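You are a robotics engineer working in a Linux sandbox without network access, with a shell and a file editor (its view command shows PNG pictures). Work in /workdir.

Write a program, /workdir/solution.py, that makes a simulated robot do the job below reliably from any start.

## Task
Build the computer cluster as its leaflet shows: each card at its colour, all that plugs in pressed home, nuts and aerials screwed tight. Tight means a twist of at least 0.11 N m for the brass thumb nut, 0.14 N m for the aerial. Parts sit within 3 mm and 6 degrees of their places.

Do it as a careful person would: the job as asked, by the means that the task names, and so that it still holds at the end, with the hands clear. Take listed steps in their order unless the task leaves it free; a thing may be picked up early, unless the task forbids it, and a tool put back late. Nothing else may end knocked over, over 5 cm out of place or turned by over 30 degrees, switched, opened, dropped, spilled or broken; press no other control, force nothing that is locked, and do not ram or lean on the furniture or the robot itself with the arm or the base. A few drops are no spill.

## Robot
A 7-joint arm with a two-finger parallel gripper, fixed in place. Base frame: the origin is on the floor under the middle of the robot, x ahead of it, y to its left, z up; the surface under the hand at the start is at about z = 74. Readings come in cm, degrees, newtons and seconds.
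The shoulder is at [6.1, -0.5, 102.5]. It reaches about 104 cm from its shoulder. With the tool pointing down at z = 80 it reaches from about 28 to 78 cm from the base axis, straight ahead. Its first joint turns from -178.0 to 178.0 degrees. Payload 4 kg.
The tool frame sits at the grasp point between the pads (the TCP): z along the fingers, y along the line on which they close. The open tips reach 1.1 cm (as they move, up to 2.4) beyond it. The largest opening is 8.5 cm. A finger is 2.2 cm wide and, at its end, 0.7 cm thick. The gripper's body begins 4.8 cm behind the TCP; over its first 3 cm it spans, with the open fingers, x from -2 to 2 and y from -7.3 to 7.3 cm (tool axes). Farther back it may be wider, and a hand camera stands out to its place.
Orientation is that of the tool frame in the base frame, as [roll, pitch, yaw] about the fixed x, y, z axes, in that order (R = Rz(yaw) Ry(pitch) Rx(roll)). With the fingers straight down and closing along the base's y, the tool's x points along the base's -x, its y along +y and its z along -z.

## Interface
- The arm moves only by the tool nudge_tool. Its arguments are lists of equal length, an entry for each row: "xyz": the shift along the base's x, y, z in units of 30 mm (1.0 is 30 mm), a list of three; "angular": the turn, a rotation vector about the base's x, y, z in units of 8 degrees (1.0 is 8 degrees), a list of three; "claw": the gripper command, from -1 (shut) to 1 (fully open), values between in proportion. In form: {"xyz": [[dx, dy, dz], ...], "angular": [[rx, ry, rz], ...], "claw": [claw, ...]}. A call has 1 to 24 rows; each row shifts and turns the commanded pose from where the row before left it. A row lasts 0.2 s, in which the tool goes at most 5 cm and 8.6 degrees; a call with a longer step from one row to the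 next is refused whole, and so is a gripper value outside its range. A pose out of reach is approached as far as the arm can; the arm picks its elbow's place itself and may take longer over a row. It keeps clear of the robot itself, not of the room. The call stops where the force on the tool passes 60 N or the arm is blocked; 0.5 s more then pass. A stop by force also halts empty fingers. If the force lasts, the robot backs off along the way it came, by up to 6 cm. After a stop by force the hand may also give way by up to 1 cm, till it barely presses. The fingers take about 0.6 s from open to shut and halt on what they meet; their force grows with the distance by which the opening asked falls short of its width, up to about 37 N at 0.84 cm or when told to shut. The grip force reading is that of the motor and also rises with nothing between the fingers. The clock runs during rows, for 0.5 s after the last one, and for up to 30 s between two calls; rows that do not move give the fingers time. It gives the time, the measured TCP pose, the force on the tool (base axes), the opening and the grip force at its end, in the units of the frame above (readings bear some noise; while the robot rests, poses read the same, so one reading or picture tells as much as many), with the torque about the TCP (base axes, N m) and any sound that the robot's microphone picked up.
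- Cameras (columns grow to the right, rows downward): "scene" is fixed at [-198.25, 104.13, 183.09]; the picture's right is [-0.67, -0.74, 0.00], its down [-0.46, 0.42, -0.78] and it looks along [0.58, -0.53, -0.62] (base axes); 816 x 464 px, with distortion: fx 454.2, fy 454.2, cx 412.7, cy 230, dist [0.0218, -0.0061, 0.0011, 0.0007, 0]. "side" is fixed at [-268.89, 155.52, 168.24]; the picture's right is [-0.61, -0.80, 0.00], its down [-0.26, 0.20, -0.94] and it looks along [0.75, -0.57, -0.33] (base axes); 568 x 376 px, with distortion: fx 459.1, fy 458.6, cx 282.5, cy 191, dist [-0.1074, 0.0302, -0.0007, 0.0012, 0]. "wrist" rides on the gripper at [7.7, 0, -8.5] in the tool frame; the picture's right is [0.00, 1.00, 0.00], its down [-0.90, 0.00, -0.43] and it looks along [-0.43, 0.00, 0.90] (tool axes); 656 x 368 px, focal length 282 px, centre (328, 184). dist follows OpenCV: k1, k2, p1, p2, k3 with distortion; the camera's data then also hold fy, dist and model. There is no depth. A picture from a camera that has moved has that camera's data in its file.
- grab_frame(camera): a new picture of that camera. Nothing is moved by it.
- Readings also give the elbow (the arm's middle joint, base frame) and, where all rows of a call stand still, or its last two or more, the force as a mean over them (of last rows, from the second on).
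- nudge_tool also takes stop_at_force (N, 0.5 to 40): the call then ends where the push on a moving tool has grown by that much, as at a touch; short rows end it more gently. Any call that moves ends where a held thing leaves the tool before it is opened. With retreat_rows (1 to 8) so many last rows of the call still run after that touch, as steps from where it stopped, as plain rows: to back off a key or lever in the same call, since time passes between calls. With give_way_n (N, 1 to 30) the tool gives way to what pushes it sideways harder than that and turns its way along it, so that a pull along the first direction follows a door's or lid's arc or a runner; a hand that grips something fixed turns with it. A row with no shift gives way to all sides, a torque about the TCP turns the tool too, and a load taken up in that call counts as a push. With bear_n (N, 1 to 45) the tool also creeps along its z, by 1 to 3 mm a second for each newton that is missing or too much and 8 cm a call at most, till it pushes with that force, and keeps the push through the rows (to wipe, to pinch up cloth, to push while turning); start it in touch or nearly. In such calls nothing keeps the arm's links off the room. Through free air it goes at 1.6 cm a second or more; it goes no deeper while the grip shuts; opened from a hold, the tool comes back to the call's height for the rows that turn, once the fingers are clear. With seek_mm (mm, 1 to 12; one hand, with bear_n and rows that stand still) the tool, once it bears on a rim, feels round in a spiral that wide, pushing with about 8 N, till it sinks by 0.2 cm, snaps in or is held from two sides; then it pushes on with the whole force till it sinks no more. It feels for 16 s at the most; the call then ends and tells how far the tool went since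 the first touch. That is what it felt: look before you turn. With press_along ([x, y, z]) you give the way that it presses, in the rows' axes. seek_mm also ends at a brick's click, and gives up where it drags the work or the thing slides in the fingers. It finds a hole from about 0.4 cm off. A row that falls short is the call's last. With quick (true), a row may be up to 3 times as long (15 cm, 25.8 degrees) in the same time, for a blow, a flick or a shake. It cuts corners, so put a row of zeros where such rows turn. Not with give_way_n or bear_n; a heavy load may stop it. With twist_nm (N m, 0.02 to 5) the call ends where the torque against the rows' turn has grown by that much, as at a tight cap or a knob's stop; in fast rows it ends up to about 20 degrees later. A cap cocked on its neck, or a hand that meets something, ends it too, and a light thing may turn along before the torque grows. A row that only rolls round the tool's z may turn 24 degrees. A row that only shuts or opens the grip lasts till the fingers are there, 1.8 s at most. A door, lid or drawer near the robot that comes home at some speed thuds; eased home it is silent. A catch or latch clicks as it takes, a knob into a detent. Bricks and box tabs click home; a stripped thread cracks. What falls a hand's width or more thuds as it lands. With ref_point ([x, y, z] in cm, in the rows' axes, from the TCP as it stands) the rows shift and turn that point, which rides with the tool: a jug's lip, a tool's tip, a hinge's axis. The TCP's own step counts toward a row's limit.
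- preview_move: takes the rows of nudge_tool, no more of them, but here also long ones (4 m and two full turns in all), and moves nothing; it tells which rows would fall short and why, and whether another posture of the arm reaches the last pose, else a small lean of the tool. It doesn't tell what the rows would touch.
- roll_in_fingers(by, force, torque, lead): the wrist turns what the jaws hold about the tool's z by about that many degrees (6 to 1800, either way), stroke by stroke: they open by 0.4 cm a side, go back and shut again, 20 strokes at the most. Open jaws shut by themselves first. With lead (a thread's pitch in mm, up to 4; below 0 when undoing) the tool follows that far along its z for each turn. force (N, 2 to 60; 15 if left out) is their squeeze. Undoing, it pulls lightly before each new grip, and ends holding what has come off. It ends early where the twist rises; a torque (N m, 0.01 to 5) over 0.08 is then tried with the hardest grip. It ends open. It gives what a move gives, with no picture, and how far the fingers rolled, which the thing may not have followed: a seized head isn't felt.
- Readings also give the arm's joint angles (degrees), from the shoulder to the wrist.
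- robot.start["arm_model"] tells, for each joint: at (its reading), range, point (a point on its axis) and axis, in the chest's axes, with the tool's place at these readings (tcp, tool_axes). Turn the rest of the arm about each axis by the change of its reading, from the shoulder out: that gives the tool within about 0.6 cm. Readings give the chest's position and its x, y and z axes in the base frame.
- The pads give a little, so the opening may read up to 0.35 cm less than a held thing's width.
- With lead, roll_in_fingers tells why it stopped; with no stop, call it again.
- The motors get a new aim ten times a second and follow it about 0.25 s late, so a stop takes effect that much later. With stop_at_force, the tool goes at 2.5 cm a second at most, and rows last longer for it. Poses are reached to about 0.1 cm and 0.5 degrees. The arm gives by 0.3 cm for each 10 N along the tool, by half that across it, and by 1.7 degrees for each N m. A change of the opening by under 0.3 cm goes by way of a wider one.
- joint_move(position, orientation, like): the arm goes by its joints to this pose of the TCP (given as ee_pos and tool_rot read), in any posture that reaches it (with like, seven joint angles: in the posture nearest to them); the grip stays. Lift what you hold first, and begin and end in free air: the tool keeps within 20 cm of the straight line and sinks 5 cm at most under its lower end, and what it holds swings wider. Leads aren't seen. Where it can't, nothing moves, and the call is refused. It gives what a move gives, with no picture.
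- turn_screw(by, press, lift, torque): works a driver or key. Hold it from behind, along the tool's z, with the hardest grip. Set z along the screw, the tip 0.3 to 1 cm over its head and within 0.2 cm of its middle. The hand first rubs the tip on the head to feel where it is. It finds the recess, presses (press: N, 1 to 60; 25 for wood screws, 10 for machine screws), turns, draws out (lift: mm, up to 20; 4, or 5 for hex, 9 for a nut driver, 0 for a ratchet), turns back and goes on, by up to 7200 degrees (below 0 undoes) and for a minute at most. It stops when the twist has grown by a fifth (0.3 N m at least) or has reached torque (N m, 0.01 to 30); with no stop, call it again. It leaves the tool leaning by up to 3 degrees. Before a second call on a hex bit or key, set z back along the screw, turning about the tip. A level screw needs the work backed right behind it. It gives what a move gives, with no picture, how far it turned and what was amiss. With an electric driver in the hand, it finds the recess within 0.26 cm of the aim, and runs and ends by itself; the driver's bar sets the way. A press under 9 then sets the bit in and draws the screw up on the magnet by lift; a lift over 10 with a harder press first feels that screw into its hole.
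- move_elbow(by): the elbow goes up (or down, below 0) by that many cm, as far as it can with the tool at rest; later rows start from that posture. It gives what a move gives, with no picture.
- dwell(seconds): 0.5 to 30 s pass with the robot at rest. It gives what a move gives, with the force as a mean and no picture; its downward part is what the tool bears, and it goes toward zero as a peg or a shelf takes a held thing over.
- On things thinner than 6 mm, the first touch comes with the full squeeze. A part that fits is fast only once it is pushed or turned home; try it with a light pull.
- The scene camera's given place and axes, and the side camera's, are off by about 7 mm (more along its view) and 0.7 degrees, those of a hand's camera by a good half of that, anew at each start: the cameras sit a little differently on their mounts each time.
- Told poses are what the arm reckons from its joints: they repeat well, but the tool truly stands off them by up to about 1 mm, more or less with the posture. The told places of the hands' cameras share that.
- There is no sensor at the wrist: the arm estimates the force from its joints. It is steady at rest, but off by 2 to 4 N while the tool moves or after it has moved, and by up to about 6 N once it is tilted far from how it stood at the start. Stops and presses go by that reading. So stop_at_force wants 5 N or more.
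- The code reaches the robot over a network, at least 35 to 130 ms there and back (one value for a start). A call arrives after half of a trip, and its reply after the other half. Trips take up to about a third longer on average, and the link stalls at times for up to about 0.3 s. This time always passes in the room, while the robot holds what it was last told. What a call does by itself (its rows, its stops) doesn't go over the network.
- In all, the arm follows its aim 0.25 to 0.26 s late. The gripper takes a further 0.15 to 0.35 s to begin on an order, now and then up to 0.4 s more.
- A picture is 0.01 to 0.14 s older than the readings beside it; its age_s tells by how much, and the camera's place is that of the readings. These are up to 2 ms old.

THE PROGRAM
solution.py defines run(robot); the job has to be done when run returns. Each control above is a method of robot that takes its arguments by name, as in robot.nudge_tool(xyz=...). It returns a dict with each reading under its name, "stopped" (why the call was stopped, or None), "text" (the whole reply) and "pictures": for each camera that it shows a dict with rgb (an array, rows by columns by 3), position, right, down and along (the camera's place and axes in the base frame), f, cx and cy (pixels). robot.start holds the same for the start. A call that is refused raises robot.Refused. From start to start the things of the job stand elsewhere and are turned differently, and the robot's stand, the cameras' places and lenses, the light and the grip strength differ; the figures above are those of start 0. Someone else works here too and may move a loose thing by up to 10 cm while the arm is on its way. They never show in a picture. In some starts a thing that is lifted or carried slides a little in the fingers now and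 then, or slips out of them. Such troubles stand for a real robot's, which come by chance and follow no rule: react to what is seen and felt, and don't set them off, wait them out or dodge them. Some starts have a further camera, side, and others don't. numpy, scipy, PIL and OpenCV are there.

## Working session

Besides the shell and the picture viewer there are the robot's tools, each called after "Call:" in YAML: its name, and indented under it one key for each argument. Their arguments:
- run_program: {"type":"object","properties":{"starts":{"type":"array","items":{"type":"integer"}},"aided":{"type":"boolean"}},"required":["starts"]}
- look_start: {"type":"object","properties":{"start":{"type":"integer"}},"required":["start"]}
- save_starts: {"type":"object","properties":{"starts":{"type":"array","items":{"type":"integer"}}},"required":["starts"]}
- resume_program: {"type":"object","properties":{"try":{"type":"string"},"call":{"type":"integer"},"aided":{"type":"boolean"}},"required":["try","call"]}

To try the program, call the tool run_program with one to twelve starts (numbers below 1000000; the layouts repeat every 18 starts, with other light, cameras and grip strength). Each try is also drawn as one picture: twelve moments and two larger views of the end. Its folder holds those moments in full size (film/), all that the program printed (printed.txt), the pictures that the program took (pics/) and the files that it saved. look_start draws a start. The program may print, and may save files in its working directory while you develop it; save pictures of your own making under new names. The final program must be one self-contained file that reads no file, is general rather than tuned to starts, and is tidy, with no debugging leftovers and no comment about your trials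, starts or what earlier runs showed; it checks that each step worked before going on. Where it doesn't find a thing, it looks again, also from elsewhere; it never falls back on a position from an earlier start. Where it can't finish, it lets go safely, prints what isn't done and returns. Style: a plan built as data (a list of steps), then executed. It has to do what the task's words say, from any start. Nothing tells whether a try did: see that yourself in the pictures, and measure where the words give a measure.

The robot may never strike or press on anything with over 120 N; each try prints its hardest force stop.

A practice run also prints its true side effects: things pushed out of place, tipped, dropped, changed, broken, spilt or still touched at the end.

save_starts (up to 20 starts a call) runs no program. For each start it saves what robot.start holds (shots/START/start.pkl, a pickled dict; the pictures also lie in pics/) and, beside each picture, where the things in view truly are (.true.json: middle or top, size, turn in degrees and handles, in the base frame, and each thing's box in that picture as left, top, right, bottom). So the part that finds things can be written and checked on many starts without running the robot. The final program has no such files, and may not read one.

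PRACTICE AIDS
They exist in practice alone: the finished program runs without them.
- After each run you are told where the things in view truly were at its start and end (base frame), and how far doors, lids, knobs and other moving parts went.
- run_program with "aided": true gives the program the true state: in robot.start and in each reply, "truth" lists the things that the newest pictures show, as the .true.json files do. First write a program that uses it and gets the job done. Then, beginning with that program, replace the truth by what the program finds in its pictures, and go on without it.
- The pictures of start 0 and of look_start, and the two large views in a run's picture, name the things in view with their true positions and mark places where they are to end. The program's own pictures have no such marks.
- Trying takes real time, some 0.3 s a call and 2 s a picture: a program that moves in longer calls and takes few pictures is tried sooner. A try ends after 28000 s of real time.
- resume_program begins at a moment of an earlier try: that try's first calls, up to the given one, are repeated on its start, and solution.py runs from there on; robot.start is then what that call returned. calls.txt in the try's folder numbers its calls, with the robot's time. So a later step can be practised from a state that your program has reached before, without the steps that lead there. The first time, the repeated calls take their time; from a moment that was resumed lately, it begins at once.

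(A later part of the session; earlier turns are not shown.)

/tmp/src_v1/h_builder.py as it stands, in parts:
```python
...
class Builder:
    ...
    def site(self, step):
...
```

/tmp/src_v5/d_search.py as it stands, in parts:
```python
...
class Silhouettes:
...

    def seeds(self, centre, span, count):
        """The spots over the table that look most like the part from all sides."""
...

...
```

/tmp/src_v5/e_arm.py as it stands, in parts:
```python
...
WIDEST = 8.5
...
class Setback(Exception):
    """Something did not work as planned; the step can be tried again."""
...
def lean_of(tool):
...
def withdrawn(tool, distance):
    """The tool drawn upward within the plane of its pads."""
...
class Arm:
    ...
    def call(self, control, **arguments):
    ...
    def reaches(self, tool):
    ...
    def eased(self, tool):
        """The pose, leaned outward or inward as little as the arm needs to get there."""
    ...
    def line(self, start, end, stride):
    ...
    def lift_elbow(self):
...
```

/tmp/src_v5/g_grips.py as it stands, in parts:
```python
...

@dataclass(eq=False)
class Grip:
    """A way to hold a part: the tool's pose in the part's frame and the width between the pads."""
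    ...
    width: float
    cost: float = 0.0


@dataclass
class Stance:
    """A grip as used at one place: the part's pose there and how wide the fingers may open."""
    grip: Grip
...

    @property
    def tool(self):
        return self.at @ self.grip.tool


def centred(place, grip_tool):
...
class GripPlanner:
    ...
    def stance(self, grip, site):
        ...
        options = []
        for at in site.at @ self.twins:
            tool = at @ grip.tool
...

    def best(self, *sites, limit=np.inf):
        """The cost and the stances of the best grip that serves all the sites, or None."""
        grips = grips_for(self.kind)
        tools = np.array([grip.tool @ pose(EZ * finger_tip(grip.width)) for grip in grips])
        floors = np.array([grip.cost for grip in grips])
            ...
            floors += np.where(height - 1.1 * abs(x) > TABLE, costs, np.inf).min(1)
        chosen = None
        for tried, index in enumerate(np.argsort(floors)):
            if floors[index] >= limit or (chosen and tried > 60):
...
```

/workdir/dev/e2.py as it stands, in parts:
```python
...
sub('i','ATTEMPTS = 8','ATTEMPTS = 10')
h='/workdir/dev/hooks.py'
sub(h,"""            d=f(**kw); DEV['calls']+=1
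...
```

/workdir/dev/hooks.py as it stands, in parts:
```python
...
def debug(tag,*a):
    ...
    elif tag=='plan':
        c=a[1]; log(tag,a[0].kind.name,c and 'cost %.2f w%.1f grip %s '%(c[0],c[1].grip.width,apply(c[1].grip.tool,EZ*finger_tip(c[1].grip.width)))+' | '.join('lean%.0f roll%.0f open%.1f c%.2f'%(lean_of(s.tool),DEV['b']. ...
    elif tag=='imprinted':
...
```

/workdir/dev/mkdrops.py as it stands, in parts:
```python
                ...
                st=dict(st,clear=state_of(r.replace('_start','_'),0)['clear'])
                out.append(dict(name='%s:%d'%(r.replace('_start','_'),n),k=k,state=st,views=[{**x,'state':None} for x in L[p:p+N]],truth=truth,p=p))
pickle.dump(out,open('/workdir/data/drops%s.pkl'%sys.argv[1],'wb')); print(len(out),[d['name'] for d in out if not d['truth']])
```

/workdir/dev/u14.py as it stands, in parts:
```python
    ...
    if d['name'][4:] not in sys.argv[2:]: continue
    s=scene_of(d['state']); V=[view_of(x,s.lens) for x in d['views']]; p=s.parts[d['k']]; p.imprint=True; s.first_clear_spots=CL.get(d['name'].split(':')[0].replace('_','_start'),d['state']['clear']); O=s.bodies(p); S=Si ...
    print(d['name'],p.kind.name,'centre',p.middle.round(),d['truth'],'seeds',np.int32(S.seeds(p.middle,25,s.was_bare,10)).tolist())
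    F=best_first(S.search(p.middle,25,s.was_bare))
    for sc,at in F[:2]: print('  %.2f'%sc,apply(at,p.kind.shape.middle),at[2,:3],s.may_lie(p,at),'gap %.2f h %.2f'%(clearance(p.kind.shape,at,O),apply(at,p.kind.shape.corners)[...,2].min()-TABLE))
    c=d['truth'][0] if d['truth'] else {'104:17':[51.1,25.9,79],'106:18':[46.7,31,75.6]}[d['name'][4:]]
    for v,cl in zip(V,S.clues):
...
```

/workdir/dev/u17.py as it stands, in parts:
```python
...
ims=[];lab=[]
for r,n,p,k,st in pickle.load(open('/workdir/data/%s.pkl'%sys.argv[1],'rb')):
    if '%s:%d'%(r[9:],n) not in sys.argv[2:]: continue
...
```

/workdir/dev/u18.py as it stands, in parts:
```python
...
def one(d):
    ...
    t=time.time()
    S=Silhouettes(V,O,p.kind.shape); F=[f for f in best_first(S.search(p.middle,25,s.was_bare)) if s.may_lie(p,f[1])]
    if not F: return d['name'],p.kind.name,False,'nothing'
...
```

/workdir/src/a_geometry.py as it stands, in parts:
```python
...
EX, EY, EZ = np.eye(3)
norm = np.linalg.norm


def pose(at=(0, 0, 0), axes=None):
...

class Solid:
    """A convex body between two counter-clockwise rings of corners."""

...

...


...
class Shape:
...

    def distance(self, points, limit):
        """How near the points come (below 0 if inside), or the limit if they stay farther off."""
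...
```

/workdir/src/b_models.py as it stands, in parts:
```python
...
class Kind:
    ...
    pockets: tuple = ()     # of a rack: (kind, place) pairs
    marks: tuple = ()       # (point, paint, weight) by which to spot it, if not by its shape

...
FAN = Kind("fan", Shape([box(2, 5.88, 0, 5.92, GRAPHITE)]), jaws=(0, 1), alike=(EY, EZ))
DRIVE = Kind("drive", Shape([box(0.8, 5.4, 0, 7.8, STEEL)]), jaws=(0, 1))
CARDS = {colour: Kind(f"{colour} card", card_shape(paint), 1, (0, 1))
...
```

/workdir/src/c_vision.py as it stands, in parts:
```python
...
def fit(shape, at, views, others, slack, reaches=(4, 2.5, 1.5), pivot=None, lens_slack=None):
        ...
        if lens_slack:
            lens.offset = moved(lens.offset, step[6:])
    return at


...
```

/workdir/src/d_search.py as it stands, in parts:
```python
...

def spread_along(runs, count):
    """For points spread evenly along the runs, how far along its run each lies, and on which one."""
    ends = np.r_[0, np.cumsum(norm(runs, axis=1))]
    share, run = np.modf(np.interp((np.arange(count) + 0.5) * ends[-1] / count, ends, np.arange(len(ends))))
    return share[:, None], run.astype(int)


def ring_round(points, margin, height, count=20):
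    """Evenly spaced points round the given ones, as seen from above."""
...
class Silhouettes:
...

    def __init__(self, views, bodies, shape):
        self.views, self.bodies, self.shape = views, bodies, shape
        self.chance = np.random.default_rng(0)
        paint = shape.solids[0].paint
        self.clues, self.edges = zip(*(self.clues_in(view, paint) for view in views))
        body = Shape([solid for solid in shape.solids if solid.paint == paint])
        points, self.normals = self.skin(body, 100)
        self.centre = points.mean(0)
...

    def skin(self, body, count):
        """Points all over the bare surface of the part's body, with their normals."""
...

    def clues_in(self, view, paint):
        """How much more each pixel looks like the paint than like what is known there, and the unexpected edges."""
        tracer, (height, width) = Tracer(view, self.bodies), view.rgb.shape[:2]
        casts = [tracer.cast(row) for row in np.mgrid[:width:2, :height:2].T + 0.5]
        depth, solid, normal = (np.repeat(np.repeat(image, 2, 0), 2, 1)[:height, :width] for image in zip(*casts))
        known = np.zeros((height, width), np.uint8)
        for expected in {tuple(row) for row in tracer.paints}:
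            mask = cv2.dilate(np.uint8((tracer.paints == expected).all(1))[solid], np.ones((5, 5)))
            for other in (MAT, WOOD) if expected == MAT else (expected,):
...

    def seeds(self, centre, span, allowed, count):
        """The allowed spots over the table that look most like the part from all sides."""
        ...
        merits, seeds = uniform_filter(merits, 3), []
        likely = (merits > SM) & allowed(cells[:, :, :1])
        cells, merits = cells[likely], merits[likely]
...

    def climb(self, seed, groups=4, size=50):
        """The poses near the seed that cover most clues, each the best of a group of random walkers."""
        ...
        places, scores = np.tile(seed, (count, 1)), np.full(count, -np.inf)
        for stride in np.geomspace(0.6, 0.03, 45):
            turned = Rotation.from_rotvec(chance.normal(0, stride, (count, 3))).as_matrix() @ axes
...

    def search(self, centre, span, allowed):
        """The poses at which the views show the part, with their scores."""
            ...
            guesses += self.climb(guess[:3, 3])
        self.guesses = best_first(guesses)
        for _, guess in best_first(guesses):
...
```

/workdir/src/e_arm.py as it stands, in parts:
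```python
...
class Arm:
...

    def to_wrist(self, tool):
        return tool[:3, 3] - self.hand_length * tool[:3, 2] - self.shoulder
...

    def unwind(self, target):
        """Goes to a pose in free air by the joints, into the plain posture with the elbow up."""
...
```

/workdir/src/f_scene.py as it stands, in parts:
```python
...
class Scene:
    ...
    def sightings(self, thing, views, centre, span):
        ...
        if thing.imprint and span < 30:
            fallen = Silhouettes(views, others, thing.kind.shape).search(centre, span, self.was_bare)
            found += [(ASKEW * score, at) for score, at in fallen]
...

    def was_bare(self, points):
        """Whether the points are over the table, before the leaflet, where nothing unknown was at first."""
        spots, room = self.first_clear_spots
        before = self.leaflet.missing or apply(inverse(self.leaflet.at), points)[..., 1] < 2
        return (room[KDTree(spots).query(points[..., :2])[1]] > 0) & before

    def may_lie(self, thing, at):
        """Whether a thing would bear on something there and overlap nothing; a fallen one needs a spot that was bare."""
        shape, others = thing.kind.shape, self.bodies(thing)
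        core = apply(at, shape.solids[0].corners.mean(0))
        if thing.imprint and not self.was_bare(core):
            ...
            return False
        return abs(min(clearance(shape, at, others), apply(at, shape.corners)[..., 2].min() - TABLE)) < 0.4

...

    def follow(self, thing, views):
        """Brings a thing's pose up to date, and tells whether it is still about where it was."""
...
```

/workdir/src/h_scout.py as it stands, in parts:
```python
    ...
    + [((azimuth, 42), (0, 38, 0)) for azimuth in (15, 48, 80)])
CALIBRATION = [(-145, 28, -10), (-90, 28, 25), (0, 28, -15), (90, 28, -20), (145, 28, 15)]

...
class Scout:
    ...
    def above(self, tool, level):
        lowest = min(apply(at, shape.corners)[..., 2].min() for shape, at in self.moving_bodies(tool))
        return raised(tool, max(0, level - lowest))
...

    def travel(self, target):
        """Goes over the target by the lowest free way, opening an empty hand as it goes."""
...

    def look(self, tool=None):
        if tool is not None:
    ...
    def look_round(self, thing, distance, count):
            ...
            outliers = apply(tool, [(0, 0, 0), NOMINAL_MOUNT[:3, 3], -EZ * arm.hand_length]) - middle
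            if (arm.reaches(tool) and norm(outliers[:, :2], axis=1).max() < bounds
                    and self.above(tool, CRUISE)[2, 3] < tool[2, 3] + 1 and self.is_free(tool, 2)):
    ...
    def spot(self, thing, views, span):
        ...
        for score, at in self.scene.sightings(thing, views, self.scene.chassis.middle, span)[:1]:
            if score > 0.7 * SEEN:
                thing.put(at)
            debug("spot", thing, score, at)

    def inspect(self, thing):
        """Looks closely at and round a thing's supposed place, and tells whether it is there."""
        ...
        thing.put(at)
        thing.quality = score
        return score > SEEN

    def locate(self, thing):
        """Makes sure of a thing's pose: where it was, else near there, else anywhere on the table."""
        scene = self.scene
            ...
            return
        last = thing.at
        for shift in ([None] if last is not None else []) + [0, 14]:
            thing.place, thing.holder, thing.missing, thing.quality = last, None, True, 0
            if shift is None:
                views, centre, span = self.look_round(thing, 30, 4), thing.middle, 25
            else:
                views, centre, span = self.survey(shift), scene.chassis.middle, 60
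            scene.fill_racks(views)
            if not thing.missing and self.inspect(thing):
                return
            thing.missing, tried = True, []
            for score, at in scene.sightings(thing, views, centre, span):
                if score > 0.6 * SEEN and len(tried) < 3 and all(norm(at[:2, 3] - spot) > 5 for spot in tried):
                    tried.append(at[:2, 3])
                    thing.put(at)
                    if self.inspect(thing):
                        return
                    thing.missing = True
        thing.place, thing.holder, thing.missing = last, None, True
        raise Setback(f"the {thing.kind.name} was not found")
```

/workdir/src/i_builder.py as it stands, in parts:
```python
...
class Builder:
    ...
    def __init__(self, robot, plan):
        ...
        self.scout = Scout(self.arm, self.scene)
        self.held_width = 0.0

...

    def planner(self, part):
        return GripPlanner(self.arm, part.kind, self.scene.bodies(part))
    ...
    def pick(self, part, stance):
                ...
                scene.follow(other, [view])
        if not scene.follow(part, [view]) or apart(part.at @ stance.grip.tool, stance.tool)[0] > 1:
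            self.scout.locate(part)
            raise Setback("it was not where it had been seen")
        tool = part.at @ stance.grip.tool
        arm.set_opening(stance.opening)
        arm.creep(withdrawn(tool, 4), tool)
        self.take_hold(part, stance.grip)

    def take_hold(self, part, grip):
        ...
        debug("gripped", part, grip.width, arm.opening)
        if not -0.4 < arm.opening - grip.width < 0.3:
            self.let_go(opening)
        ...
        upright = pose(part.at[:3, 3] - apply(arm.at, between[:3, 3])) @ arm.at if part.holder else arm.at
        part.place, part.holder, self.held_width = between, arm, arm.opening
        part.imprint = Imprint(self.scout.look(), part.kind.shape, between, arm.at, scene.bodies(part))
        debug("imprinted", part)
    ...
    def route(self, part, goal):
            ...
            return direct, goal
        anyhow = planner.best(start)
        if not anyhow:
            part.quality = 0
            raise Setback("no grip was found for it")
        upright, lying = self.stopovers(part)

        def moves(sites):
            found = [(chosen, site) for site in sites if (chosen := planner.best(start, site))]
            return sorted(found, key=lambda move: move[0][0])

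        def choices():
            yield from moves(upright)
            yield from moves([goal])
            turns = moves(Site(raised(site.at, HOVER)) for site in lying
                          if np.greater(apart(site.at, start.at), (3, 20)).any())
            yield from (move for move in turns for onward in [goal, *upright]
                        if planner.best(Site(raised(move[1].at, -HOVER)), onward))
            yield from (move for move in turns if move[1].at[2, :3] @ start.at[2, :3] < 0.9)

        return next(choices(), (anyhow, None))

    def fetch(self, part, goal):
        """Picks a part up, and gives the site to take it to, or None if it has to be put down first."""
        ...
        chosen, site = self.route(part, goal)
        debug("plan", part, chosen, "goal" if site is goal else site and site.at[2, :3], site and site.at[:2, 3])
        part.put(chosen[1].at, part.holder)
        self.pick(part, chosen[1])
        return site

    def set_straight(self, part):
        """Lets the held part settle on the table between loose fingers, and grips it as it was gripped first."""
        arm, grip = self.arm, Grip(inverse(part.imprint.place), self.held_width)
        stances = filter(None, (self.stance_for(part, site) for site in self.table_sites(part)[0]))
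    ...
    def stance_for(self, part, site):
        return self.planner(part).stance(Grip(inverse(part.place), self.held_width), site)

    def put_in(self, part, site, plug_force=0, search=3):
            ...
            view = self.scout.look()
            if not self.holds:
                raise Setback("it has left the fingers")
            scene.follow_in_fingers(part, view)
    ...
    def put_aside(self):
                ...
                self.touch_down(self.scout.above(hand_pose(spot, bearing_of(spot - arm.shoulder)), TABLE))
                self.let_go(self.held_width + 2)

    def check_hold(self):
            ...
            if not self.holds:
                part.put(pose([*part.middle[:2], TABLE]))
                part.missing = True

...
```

View /workdir/v/a.png

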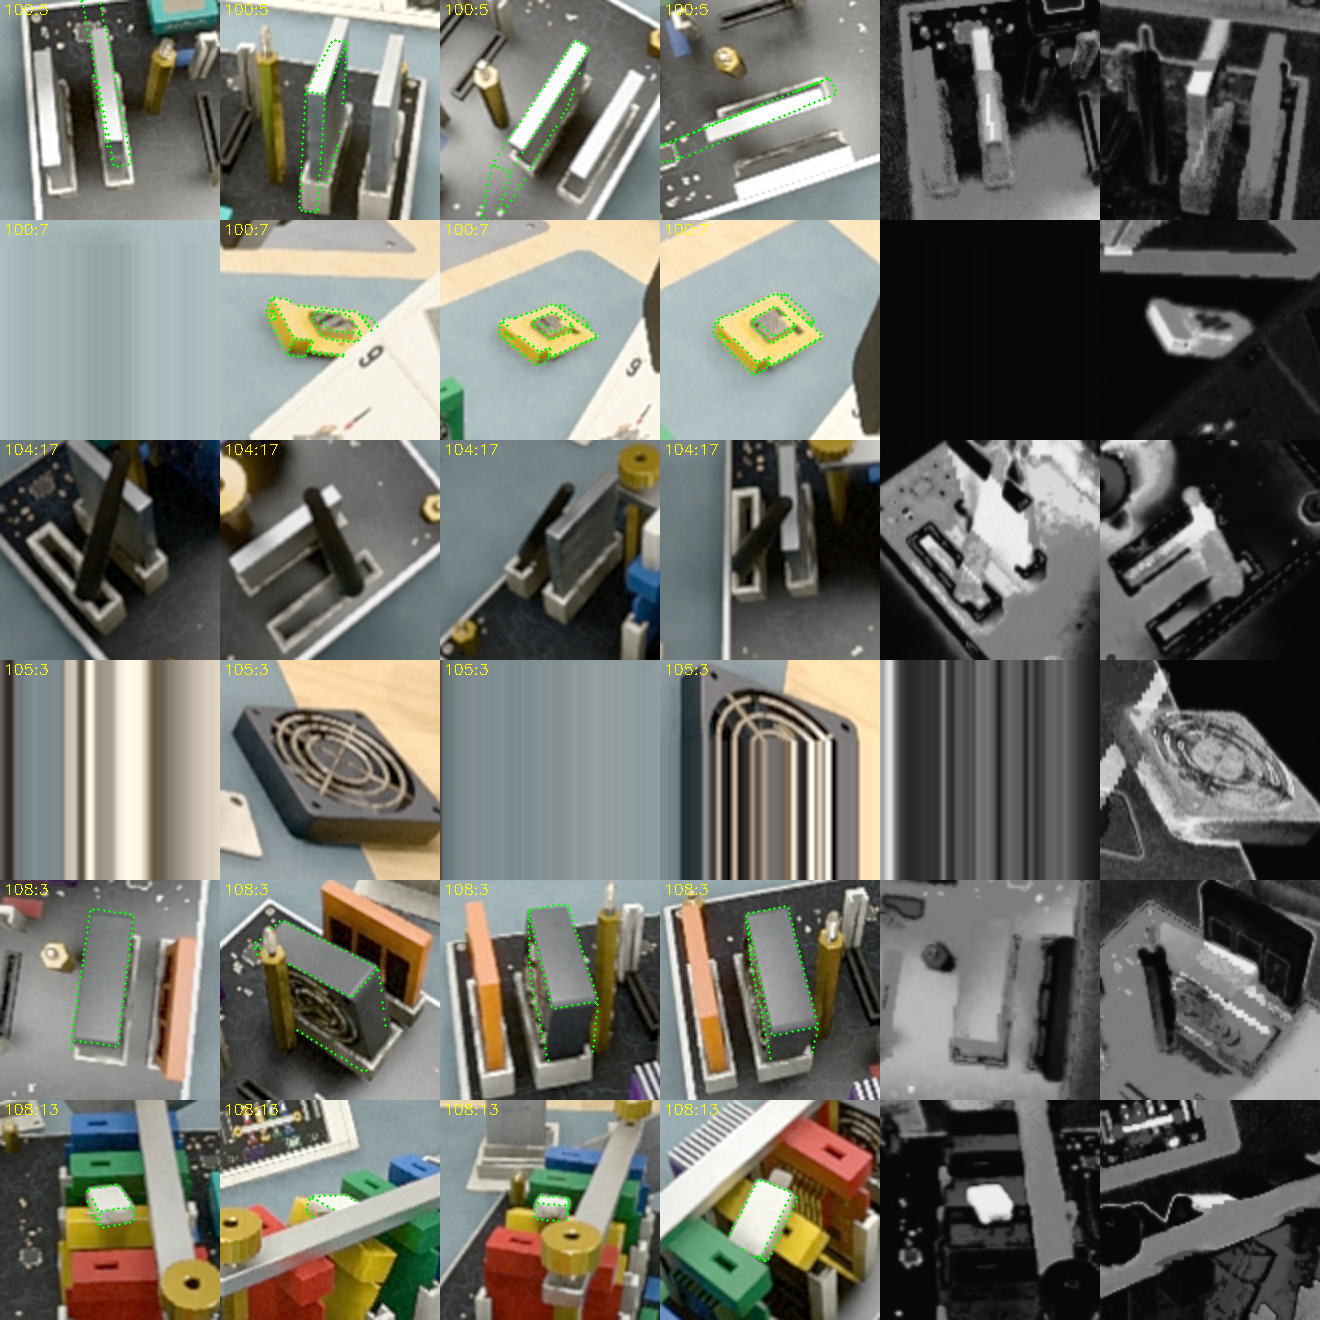

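```bash
cd /workdir/dev && cat > e7.py <<'E'
from ed import *
between('f','    def was_bare(','    def may_lie(','''    def was_bare(self, points):
        """Whether the points are over the table where nothing unknown was at first, and not behind the leaflet."""
        spots, room = self.first_clear_spots
        bare = np.r_[room, 0][KDTree(spots).query(points[..., :2], distance_upper_bound=1)[1]] > 0
        if not self.leaflet.missing:
            local = apply(inverse(self.leaflet.at), points)
            bare &= (local[..., 1] < 2) | (abs(local[..., 0]) > 18)
        return bare

''')
sub('f','''Silhouettes(views, others, thing.kind.shape).search(centre, span, self.was_bare)''','''Silhouettes(views, others, thing.kind.shape, self.was_bare).search(thing.at, span)''')
sub('f','''        return abs(min(clearance(shape, at, others), apply(at, shape.corners)[..., 2].min() - TABLE)) < 0.4''','''        return -0.6 < min(clearance(shape, at, others), apply(at, shape.corners)[..., 2].min() - TABLE) < 0.4''')
sub('d','''    def __init__(self, views, bodies, shape):
        self.views, self.bodies, self.shape = views, bodies, shape
''','''    def __init__(self, views, bodies, shape, allowed):
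        self.views, self.bodies, self.shape, self.allowed = views, bodies, shape, allowed
''')
between('d','    def clues_in(','        known = np.zeros((height','''    def clues_in(self, view, paint):
        """How much more each pixel looks like the paint than like what is known there, and the unexpected edges."""
        tracer, (height, width) = Tracer(view, self.bodies), view.rgb.shape[:2]
        grid = np.mgrid[:width:2, :height:2].T + 0.5
        on_table = self.allowed(np.array([view.at_height(row, TABLE) for row in grid]))
        depth, solid, normal, on_table = (np.repeat(np.repeat(image, 2, 0), 2, 1)[:height, :width]
                                          for image in (*zip(*map(tracer.cast, grid)), on_table))
''')
sub('d','''        known = np.zeros((height, width), np.uint8)
''','''        known = 255 * (solid < 0) * ~on_table
''')
sub('d','def seeds(self, centre, span, allowed, count)','def seeds(self, centre, span, count)')
sub('d','& allowed(cells','& self.allowed(cells')
between('d','    def climb(','        for stride in','''    def climb(self, seed, likely_axes, groups=5, size=50):
        """The poses near the seed that cover most clues, each the best of a group of random walkers."""
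        count, chance = groups * size, self.chance
        axes = Rotation.from_quat(chance.normal(size=(count, 4))).as_matrix()
        axes[:size] = likely_axes
        places = seed + chance.normal(0, 0.25 * self.shape.radius, (count, 3))
        scores = self.cover(places, axes)
''')
between('d','    def search(self, centre, span, allowed)','        self.guesses','''    def search(self, last, span):
        """The poses round its last one at which the views show the part, with their scores."""
        guesses, tried, found = [], [], []
        for seed in self.seeds(apply(last, self.centre), span, NS):
            guesses += self.climb(seed, last[:3, :3])
        for _, guess in best_first(guesses)[:3]:
            guesses += self.climb(guess[:3, 3], last[:3, :3])
''')
sub('i','''                part.put(pose([*part.middle[:2], TABLE]))
''','''                part.put(raised(part.at, TABLE + 3 - part.middle[2]))
''')
for f in ('u14.py','u18.py'):
    s=open(f).read().replace("p.kind.shape); F=","p.kind.shape,s.was_bare); F=").replace("S=Silhouettes(V,O,p.kind.shape)\n","S=Silhouettes(V,O,p.kind.shape,s.was_bare)\n").replace("S.search(p.middle,25,s.was_bare)","S.search(p.at,25)").replace("25,s.was_bare,10","25,10")
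    open(f,'w').write(s)
sub('mkdrops.py',"                out.append(","                if sys.argv[1]=='017': st['things'][k]['place'][:3,:3]=(L[p-1]['state']['arm']@prev.parts[k].place)[:3,:3]\n                out.append(")
E
grep -q likely_axes ../src/d_search.py || python e7.py; python mkdrops.py 017 4; python u18.py 017 100:5 100:7 100:13 102:13 102:17 104:17 105:3 105:17 108:3 108:12 108:13 106:18 101:4 2>&1 | tail -20
```

```text
85 ['017_102:17', '017_104:17', '017_106:18']
017_100:5 drive True 0.67 e0.2 t2 at [49.  42.2 79.7] guess [(4, 3.8)] top 3.8 10s
017_100:7 yellow card True 0.57 e0.3 t0 at [39.2 86.7 74.5] guess [(0, 4.4)] top 4.4 10s
017_100:13 boot stick False 0.37 e16.2 t21 at [46.7 67.7 76.7] guess [] top 4.2 9s
017_101:4 drive True 0.62 e0.1 t0 at [58.9 34.6 78. ] guess [(0, 4.9)] top 4.9 6s
017_102:13 boot stick False 0.47 e27.5 t79 at [49.9 56.6 77.3] guess [(25, 1.9)] top 3.8 6s
017_102:17 aerial False 0.39 e98.0 t0 at [48.4 30.4 79.6] guess [] top 5.3 10s
017_104:17 aerial False 0.53 e2.1 t0 at [51.2 25.9 81.1] guess [(17, 5.0)] top 5.7 10s
017_105:3 fan False 0.34 e35.5 t0 at [61.7 43.4 79.6] guess [] top 3.8 9s
017_105:17 aerial False 0.67 e5.4 t95 at [66.9 17.2 74.7] guess [(14, 6.2)] top 6.5 9s
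017_106:18 aerial True 0.67 e0.1 t0 at [46.8 30.9 75.6] guess [(0, 5.2)] top 5.2 9s
017_108:3 fan True 0.60 e0.2 t0 at [35.8 53.5 78.5] guess [(0, 3.9)] top 3.9 11s
017_108:12 thumb nut False 0.59 e0.3 t178 at [33.2 28.1 74.3] guess [(0, 6.9)] top 6.9 8s
017_108:13 boot stick False 0.64 e0.8 t43 at [42.2 46.2 82.9] guess [(0, 6.1)] top 6.1 10s
5 13
```

```bash
cd /workdir/dev && cat > e8.py <<'E'
from ed import *
sub('c','''            lens.offset = moved(lens.offset, step[6:])
    return at
''','''            lens.offset = moved(lens.offset, step[6:])
    return raised(at, max(0, TABLE - 0.08 - shape.lowest(at)))
''')
sub('a','''    def distance(self, points, limit):''','''    def lowest(self, at):
        return apply(at, self.corners)[..., 2].min()

    def distance(self, points, limit):''')
sub('h','''apply(at, shape.corners)[..., 2].min() for shape, at in self.moving''','''shape.lowest(at) for shape, at in self.moving''')
sub('f','''apply(at, shape.corners)[..., 2].min() - TABLE) < 0.4''','''shape.lowest(at) - TABLE) < 0.4''')
sub('f','''        shape, others = thing.kind.shape, self.bodies(thing)
        core''','''        shape, others = thing.kind.shape, self.bodies(thing, self.leaflet)
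        core''')
sub('u14.py',"'104:17':[51.1,25.9,79]","'102:17':[48.4,30.4,79.6],'104:17':[51.1,25.9,81.2]")
sub('u18.py',"25.9,79]","25.9,81.2]")
E
grep -q "def lowest" ../src/a_geometry.py || python e8.py; python u14.py 017 102:17 102:13 100:13 105:17
```

```text
017_100:13 boot stick centre [39. 54. 76.] (array([42.2, 83.1, 74.4]), 90) seeds [[47, 78, 75], [47, 78, 77], [44, 71, 86], [51, 46, 82], [46, 67, 76], [48, 67, 83], [52, 44, 86], [46, 64, 84], [47, 51, 75], [47, 67, 84]]
  0.37 [46.657 67.72  76.665] [ 0.263  0.895 -0.362] False gap -0.07 h 1.27
  0.37 [46.65  67.726 76.709] [-0.261 -0.866 -0.426] False gap -0.09 h 1.23
017_102:13 boot stick centre [39. 38. 76.] (array([37.1, 32.3, 75.9]), 90) seeds [[49, 38, 87], [36, 32, 76], [45, 28, 84]]
  0.47 [49.908 56.567 77.267] [0.189 0.017 0.982] False gap -0.09 h 1.58
  0.46 [49.87  56.612 77.339] [-0.19  -0.055  0.98 ] False gap -0.09 h 1.64
017_102:17 aerial centre [44. 37. 78.] None seeds [[49, 28, 82], [48, 30, 77], [37, 39, 81], [52, 26, 77], [43, 35, 79], [57, 46, 78], [49, 23, 82], [48, 29, 86], [35, 38, 76], [40, 36, 77]]
  0.39 [48.405 30.449 79.644] [-0.001  0.011  1.   ] True gap 0.20 h 1.19
  0.39 [48.406 30.447 79.612] [-0.003 -0.012  1.   ] True gap 0.16 h 1.15
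017_105:17 aerial centre [64. 15. 78.] (array([64.339, 14.922, 78.847]), np.float64(0.08465392993817736)) seeds [[64, 15, 78], [67, 15, 74], [66, 19, 74], [41, 30, 87], [64, 15, 82], [50, 39, 85], [53, 36, 87], [39, 21, 87]]
  0.67 [66.866 17.17  74.671] [-0.604 -0.793 -0.082] True gap -0.06 h -0.07
  0.67 [66.866 17.17  74.669] [ 0.924  0.374 -0.082] True gap -0.07 h -0.07
```

View /workdir/v/a.png

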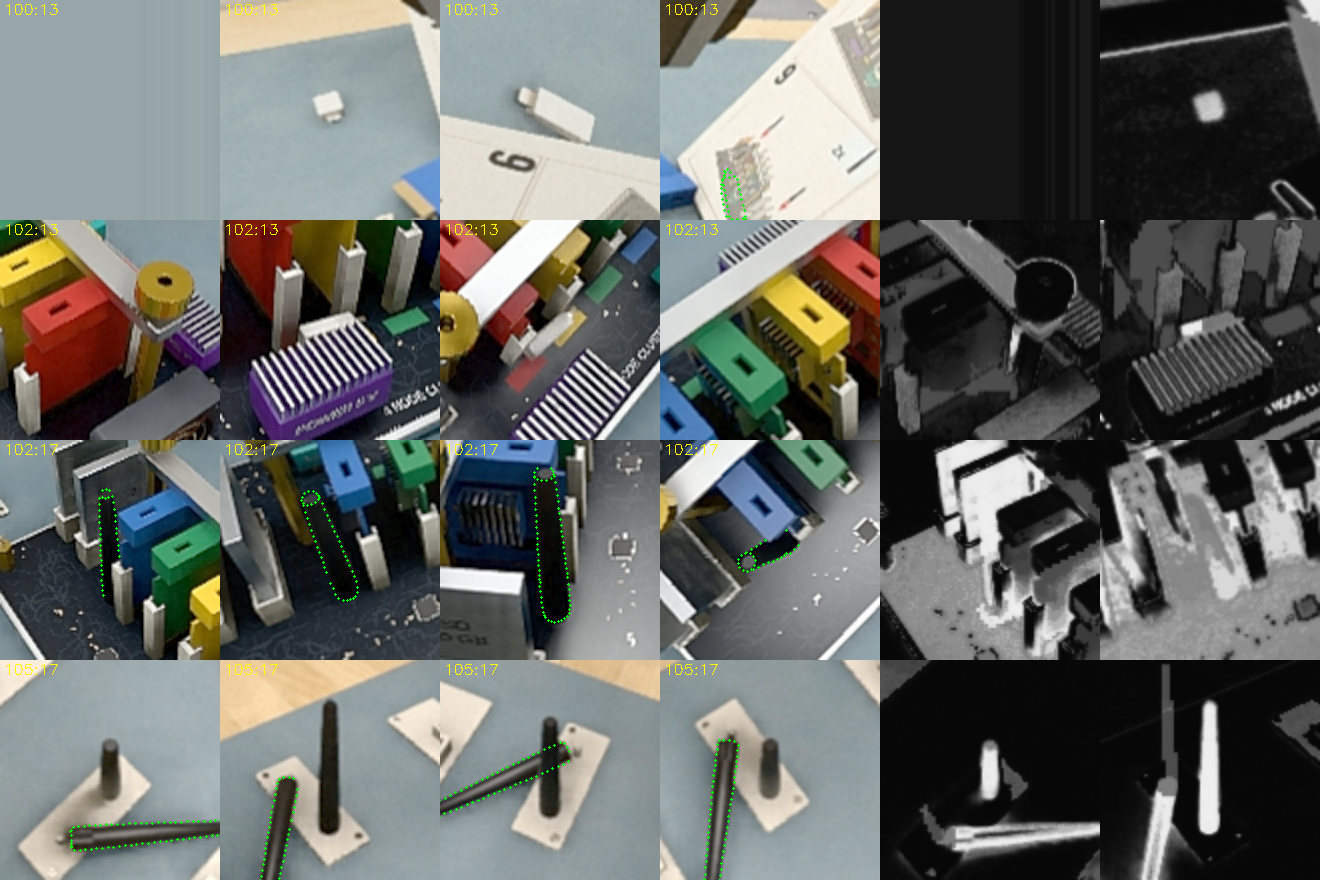

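```bash
cd /workdir/dev && cat > u20.py <<'E'
from D import *
ims=[];lab=[]
for f in sorted(glob.glob('../runs/017_start*/log.txt')):
    r=f.split('/')[2]; L=None; seen=[]
    for l in open(f):
        if 'inspect drive' in l and float(l.split()[5])>.4 and len(seen)<2:
            L=L or load_run(r); p=int(l.split()[1][1:]); s=scene_of(L[p+1]['state']); m=np.array(l.split('at [')[1].split(']')[0].split(),float)
            if any(norm(m-q)<2 for q in seen): continue
            seen.append(m); part=min(s.parts[4:6],key=lambda t:norm(t.middle-m))
            for q in (p-2,p-1,p):
                v=view_of(L[q],s.lens); side=np.sign(apply(inverse(part.at),v.camera[:3,3])[0])
                z,y=np.mgrid[7.8:0:-.07,-2.7:2.7:.07]; g=np.stack([z*0+.4*side,y*side,z],-1)
                ims.append(np.uint8(np.clip(v.colours(v.project(apply(part.at,g))),0,255))[...,::-1].copy()); lab.append('%s%+d'%(r[10:],side))
show(ims,15,lab)
E
python u20.py
```

```text
(no output)
```

View /workdir/v/a.png

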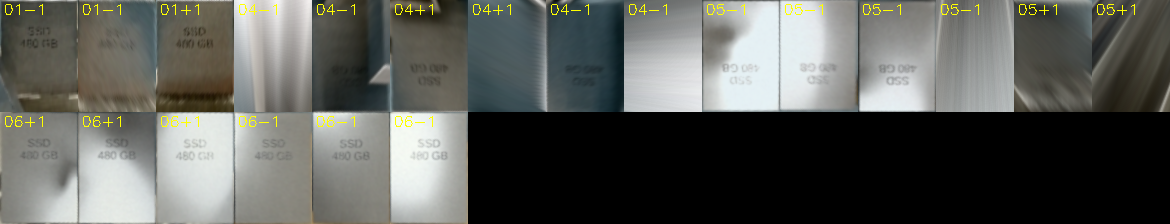

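```bash
cd /workdir/dev && cat > e9.py <<'E'
from ed import *
# --- geometry: skin on Shape, spread_along moved
between('d','def spread_along(','def ring_round(','')
sub('a','''class Solid:''','''def spread_along(runs, count):
    """For points spread evenly along the runs, how far along its run each lies, and on which one."""
    ends = np.r_[0, np.cumsum(norm(runs, axis=1))]
    share, run = np.modf(np.interp((np.arange(count) + 0.5) * ends[-1] / count, ends, np.arange(len(ends))))
    return share[:, None], run.astype(int)


class Solid:''')
sub('a','''norm = np.linalg.norm
''','''norm = np.linalg.norm
chance = np.random.default_rng(0)
''')
sub('a','''    def lowest(self, at):''','''    def skin(self, count):
        """Points all over the surface, their normals, and the area that each stands for."""
        hulls = [ConvexHull(solid.corners) for solid in self.solids]
        triangles = np.vstack([hull.points[hull.simplices] for hull in hulls])
        areas = np.cross(*(triangles[:, k] - triangles[:, 0] for k in (1, 2))) / 2
        _, which = spread_along(areas, count)
        points = np.einsum("nc,nck->nk", chance.dirichlet([0.9] * 3, count), triangles[which])
        normals = np.vstack([hull.equations[:, :3] for hull in hulls])[which]
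        bare = [self.distance(point[None], 1) > 0 for point in points + 0.001 * normals]
        return points[bare], normals[bare], norm(areas, axis=1).sum() / count

    def lowest(self, at):''')
between('d','    def skin(self, body','    def clues_in(','')
sub('d','points, self.normals = self.skin(body, 100)','points, self.normals, _ = body.skin(100)')
sub('d','''        self.chance = np.random.default_rng(0)
''','')
sub('d','count, chance = groups * size, self.chance','count = groups * size')
# --- lettering
sub('b','''    marks: tuple = ()  ''','''    lettering: tuple = ()   # its width, bottom and top on both x faces, if only that tells up from down
    marks: tuple = ()  ''')
sub('b','''7.8, STEEL)]), jaws=(0, 1))''','''7.8, STEEL)]), jaws=(0, 1), lettering=(2.8, 4.3, 6.0))''')
sub('f','''    def follow(self, thing, views):''','''    def read_lettering(self, part, views):
        """Turns a part's pose over if the views show its lettering at the other end."""
        shape, others = part.kind.shape, self.bodies(part)
        width, bottom, top = part.kind.lettering
        y, z = np.mgrid[-width / 2:width / 2:0.08, bottom:top:0.08]

        def ink(at):
            total = 0
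            for view in views:
                facing = unit(apply(inverse(at), view.camera[:3, 3]) - shape.middle)[0]
                local = apply(inverse(view.camera) @ at, np.dstack([0 * y + np.sign(facing) * shape.high[0], y, z]))
                pixels = view.pixels(local)
                depth = Tracer(view, others).cast(pixels.reshape(-1, 2))[0].reshape(y.shape)
                shown = cv2.erode(np.uint8(view.inside(pixels) & (depth > local[..., 2])), np.ones((9, 9)))
                strokes = cv2.morphologyEx(view.colours(pixels).mean(2), cv2.MORPH_BLACKHAT, np.ones((5, 1)))
                total += max(abs(facing) - 0.2, 0) * (np.clip(strokes - 2, 0, 6) * shown).sum()
            return total

        over = part.at @ pose(2 * shape.middle) @ turn(EX, 180)
        debug("ink", part, ink(part.at), ink(over))
        if ink(over) > ink(part.at):
            part.put(over)

    def follow(self, thing, views):''')
sub('h','''        thing.quality = score
        return score > SEEN
''','''        thing.quality = score
        if thing.kind.lettering:
            scene.read_lettering(thing, views)
        return score > least
''')
sub('h','def inspect(self, thing):','def inspect(self, thing, least=SEEN):')
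between('h','''        last = thing.at
        for shift''','        thing.place, thing.holder, thing.missing = last, None, True','''        last = thing.at
        for distance, shift, least in SEARCHES:
            thing.place, thing.holder, thing.missing, thing.quality = last, None, True, 0
            if distance and last is not None:
                views, centre, span = self.look_round(thing, distance, 6), thing.middle, distance - 5
            else:
                views, centre, span = self.survey(shift), scene.chassis.middle, 60
            scene.fill_racks(views)
            if not thing.missing and self.inspect(thing):
                return
            thing.place, thing.holder, thing.missing, tried = last, None, True, []
            for score, at in scene.sightings(thing, views, centre, span):
                if score > 0.6 * least and len(tried) < 3 and all(norm(at[:2, 3] - spot) > 5 for spot in tried):
                    tried.append(at[:2, 3])
                    thing.put(at)
                    if self.inspect(thing, least):
                        return
                    thing.missing = True
''')
sub('h','''CALIBRATION = [''','''SEARCHES = (                # from what distance to look round a place, else the survey's shift; the least resemblance
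    (30, -7, 1.5 * SEEN), (None, 0, 1.5 * SEEN), (21, 7, SEEN), (None, 14, SEEN))
CALIBRATION = [''')
sub('h','''            if score > 0.7 * SEEN:
                thing.put(at)''','''            if score > (1.4 if thing.imprint else 0.7) * SEEN:
                thing.put(at)''')
sub('h','''            if (arm.reaches(tool) and norm(outliers''','''            if (arm.reaches(tool) and norm(tool[:2, 3]) > 26 and norm(outliers''')
# --- unwinding
between('e','    def unwind(',None,'''    def pose_at(self, angles):
        """The tool's pose at the given joint angles."""
        start = self.robot.start
        model, result = start["arm_model"], pose(start["chest position"], np.transpose(start["chest axes"]))
        for point, axis, change in zip(np.array(model["point"]), np.array(model["axis"]), angles - model["at"]):
            result = result @ pose(point) @ turn(axis, change) @ pose(-point)
        return result @ pose(model["tcp"], np.transpose(model["tool_axes"]))

    def unwind(self, toward):
        """Goes by the joints, in short moves, into the plain posture with the hand held high toward a point."""
        plain = np.array([bearing_of(toward - self.shoulder), 18, 0, 65, 0, 97, 0])
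        now = np.array(self.reply["joint angles"])
        for angles in np.linspace(now, plain, int(abs(plain - now).max() / 35) + 2)[1:]:
            tool = self.pose_at(angles)
            with contextlib.suppress(Setback):
                self.call("joint_move", position=tool[:3, 3].tolist(), like=angles.tolist(),
                          orientation=Rotation.from_matrix(tool[:3, :3]).as_euler("xyz", degrees=True).tolist())
''')
between('h','    def travel(','    def look(','''    def cruise(self, target):
        """Goes over the target by the lowest free way, opening an empty hand, and tells whether it got there."""
        arm = self.arm
        for level in CRUISE + np.arange(0, 20, 1.5):
            ends = [arm.eased(self.above(tool, level)) for tool in (arm.at, target)]
            path = [arm.eased(tool) for tool in arm.line(*ends, 3.5)]
            if all(map(self.is_free, path)):
                break
        rise = arm.line(arm.at, self.above(arm.at, level), 2.5)
        if apart(arm.at, rise[-1])[0] > 0.3:
            arm.glide(*map(arm.eased, rise[1:]))
        arm.lift_elbow()
        if not self.scene.held_by(arm):
            arm.aperture = WIDEST
        arm.glide(*path[1:])
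        if arm.opening < arm.aperture - 0.3:
            arm.nudge()
        return np.less(apart(arm.at, path[-1]), (1.5, 6)).all()

    def travel(self, target):
        """Goes over the target, by way of the plain posture if the arm is wound up."""
        if self.arm.wound_up or not self.cruise(target):
            debug("unwind", self.arm.reply["joint angles"], target[:3, 3])
            self.arm.glide(self.arm.eased(self.above(self.arm.at, CRUISE + 10)))
            self.arm.unwind(self.arm.at[:3, 3] if self.scene.chassis.missing else self.scene.chassis.middle)
            debug("unwound", self.arm.reply["joint angles"])
            if not self.cruise(target):
                raise Setback("the arm did not get there")

''')
sub('e','''    def to_wrist(self, tool):''','''    @property
    def wound_up(self):
        return abs(self.reply["joint angles"][4]) > 130

    def to_wrist(self, tool):''')
# --- grips
sub('g','''    cost: float = 0.0


@dataclass
class Stance''','''    cost: float = 0.0
    rough: bool = False     # the pads do not lie flat on the part, so it may turn between them


@dataclass
class Stance''')
sub('g','''@dataclass(eq=False)
class Site:''','''def rough_grips(shape, at, tries=6000, count=700):
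    """Grips drawn by lot that serve to get a part out of an awkward pose, the firmest first."""
    points, normals, area = shape.skin(2500)
    points, normals, grips = apply(at, points), normals @ at[:3, :3].T, []
    for k in chance.integers(len(points), size=tries):
        face = at[:3, k % 3] if k % 2 else normals[k]
        across = unit(face * [1, 1, chance.uniform(0, 1)] + chance.normal(0, 0.12, 3))
        side = unit(np.cross(across, chance.normal(-EZ, 0.6)))
        tips = pose(points[k], np.c_[side, across, np.cross(side, across)]) @ pose(EZ * chance.uniform(0, 0.8))
        tips = raised(tips, max(0, TABLE + chance.uniform(0.1, 0.4) + 1.1 * abs(side[2]) - tips[2, 3]))
        local = apply(inverse(tips), points)
        within = (abs(local[:, 0]) < 1.1) & (local[:, 2] < 0) & (local[:, 2] > -3.7)
        local, squareness = local[within], normals[within] @ across
        low, high = local[:, 1].min(initial=np.inf), local[:, 1].max(initial=-np.inf)
        pads = [local[(abs(local[:, 1] - end) < 0.4) & (way * squareness > 0.88)] for way, end in ((-1, low), (1, high))]
        touching = area * min(map(len, pads))
        if touching > 0.25 and 0.6 < high - low < WIDEST - 0.6:
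            first, second = (pad.mean(0) for pad in pads)
            slant, lever = norm(unit(second - first)[::2]), apply(inverse(tips) @ at, shape.middle) - (first + second) / 2
            tool = inverse(at) @ tips @ pose((0, (low + high) / 2, -finger_tip(high - low)))
            if slant < 0.5:
                grips.append(Grip(tool, high - low, 1 / min(touching, 3) + 4 * slant + 0.2 * norm(lever), True))
    return sorted(grips, key=lambda grip: grip.cost)[:count]


@dataclass(eq=False)
class Site:''')
sub('g','''    def best(self, *sites, limit=np.inf):''','''    def best(self, *sites, grips=None):''')
sub('g','''        grips = grips_for(self.kind)
        tools''','''        grips = grips or grips_for(self.kind)
        tools''')
sub('g','''        chosen = None
        for tried''','''        limit, chosen = np.inf, None
        for tried''')
sub('g','''        for at in site.at @ self.twins:''','''        for at in site.at @ self.twins[:1 if grip.rough else None]:''')
# --- builder
between('i','''        self.held_width = 0.0''','    def planner(','''        self.grip = None    # the latest one

    @property
    def holds(self):
        return self.arm.opening > 0.3

    @property
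    def holds_as_gripped(self):
        return not self.grip.rough and abs(self.arm.opening - self.grip.width) < 0.4

''')
sub('i','''        if not scene.follow(part, [view]) or apart(part.at @ stance.grip.tool, stance.tool)[0] > 1:
            self.scout.locate(part)
            raise Setback("it was not where it had been seen")
''','''        if not scene.follow(part, [view]) or apart(part.at @ stance.grip.tool, stance.tool)[0] > 1:
            self.scout.locate(part)
            if norm(part.middle - apply(stance.at, part.kind.shape.middle)) > 0.25:
                raise Setback("it was not where it had been seen")
            part.put(stance.at, part.holder)
            self.scout.travel(withdrawn(stance.tool, 5))
''')
sub('i','''        if not -0.4 < arm.opening - grip.width < 0.3:''','''        if not self.holds or not (-2 if grip.rough else -0.4) < arm.opening - grip.width < 0.3:''')
sub('i','''        part.place, part.holder, self.held_width = between, arm, arm.opening
''','''        part.place, part.holder, self.grip = between, arm, Grip(inverse(between), arm.opening, rough=grip.rough)
''')
between('i','''        anyhow = planner.best(start)
''','    def fetch(','''        anyhow = planner.best(start)
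        if not anyhow:
            return planner.best(start, grips=rough_grips(part.kind.shape, part.at)), None
        upright, lying = self.stopovers(part)

        def moves(source, sites):
            return [(chosen[0], chosen, site) for site in sites if (chosen := planner.best(source, site))]

        def choices():
            yield moves(start, upright)
            yield moves(start, [goal])
            turns = moves(start, (Site(raised(site.at, HOVER)) for site in lying
                                  if np.greater(apart(site.at, start.at), (3, 20)).any()))
            yield [(cost + onward[0], chosen, site) for cost, chosen, site in turns
                   for onward in moves(Site(raised(site.at, -HOVER)), [goal, *upright[::2]])]
            yield [move for move in turns if move[2].at[2, :3] @ start.at[2, :3] < 0.9]
            yield [(0, anyhow, None)]

        return min(next(filter(None, choices())), key=lambda move: move[0])[1:]

''')
sub('i','''        debug("plan", part, chosen, "goal" if site is goal else site and site.at[2, :3], site and site.at[:2, 3])
''','''        debug("plan", part, chosen, "goal" if site is goal else site and site.at[2, :3], site and site.at[:2, 3])
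        if not chosen:
            part.quality = 0
            raise Setback("no grip was found for it")
''')
sub('i','arm, grip = self.arm, Grip(inverse(part.imprint.place), self.held_width)','arm, grip = self.arm, self.grip')
sub('i','''        return self.planner(part).stance(Grip(inverse(part.place), self.held_width), site)''','''        """The stance in which the held part is at the site, if there is one."""
        return self.holds_as_gripped and self.planner(part).stance(Grip(inverse(part.place), self.grip.width), site)''')
sub('i','''            if not self.holds:
                raise Setback("it has left the fingers")''','''            if not self.holds_as_gripped:
                raise Setback("it has slipped")''')
sub('i','self.let_go(self.held_width + 2)','self.let_go(arm.opening + 2)')
sub('hooks.py',"c and 'cost %.2f w%.1f grip %s '%(c[0],","c and 'ROUGH '*c[1].grip.rough+'cost %.2f w%.1f grip %s '%(c[0],")
E
grep -q rough_grips ../src/g_grips.py || python e9.py
cat > u15.py <<'E'
from D import *
for r,n,p,k,st in pickle.load(open('/workdir/data/%s.pkl'%sys.argv[1],'rb')):
    b=builder_of(st,int(r.split('start')[1])); s=b.scene; part=s.parts[k]; sh=part.kind.shape; part.put(raised(part.at,max(0,TABLE-.08-sh.lowest(part.at)))); t=time.time()
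    if c:=b.planner(part).best(Site(part.at)): print(r[9:],n,'OK %.1f lean %.0f w%.1f'%(c[0],lean_of(c[1].tool),c[1].grip.width)); continue
    t0=time.time()-t; G=rough_grips(sh,part.at); t1=time.time()-t; c=b.planner(part).best(Site(part.at),grips=G)
    print(r[9:],n,part.kind.name,'r %.0f'%norm(part.middle[:2]-b.arm.shoulder[:2]),len(G),'t %.1f %.1f %.1f'%(t0,t1,time.time()-t),c and 'cost %.1f grip %.1f lean %.0f w%.1f open %.1f y %s tip %s'%(c[0],c[1].grip.cost,lean_of(c[1].tool),c[1].grip.width,c[1].opening,c[1].grip.tool[:3,1].round(2),apply(c[1].grip.tool,EZ*finger_tip(c[1].grip.width)).round(1)))
E
python u15.py nogrip017
```

```text
100 8 green card r 66 700 t 0.3 1.2 1.3 cost 2.3 grip 1.3 lean 12 w5.8 open 7.6 y [0.   0.06 1.  ] tip [0.3 0.5 5.5]
100 9 blue card r 75 700 t 0.1 0.9 1.0 cost 3.3 grip 3.0 lean 6 w7.6 open 8.8 y [0.04 0.   1.  ] tip [ 0.6 -2.7  4.5]
100 11 thumb nut r 46 700 t 10.8 11.8 11.9 None
100 13 boot stick r 91 700 t 0.1 1.1 1.1 None
101 4 drive r 60 700 t 2.9 3.9 4.9 None
101 6 red card r 65 700 t 0.3 1.3 1.5 cost 2.6 grip 2.3 lean 8 w6.4 open 8.2 y [0.03 1.   0.01] tip [ 0.1 -0.   6.6]
102 13 boot stick r 86 700 t 0.1 1.3 1.4 None
103 8 green card r 69 700 t 0.0 0.9 0.9 cost 1.8 grip 1.5 lean 8 w5.8 open 7.6 y [-0.07  0.06  1.  ] tip [0.5 1.3 5.4]
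103 10 locking bar r 57 700 t 0.0 1.0 1.1 cost 3.8 grip 1.6 lean 23 w1.4 open 3.2 y [-0.03 -0.46 -0.89] tip [ 1.3 -0.3  0.6]
103 17 aerial r 81 700 t 0.5 1.5 1.6 None
107 2 dust filter r 60 700 t 4.8 5.7 5.8 cost 0.8 grip 0.7 lean 2 w7.2 open 9.0 y [ 0.02  0.06 -1.  ] tip [0.  1.9 3.6]
107 3 fan r 75 700 t 0.1 1.2 1.2 cost 0.7 grip 0.5 lean 11 w6.3 open 8.1 y [0.04 0.14 0.99] tip [ 0.5 -0.1  2.9]
107 7 yellow card r 74 700 t 0.2 1.1 1.3 None
108 3 fan r 81 700 t 0.2 1.2 1.5 None
```

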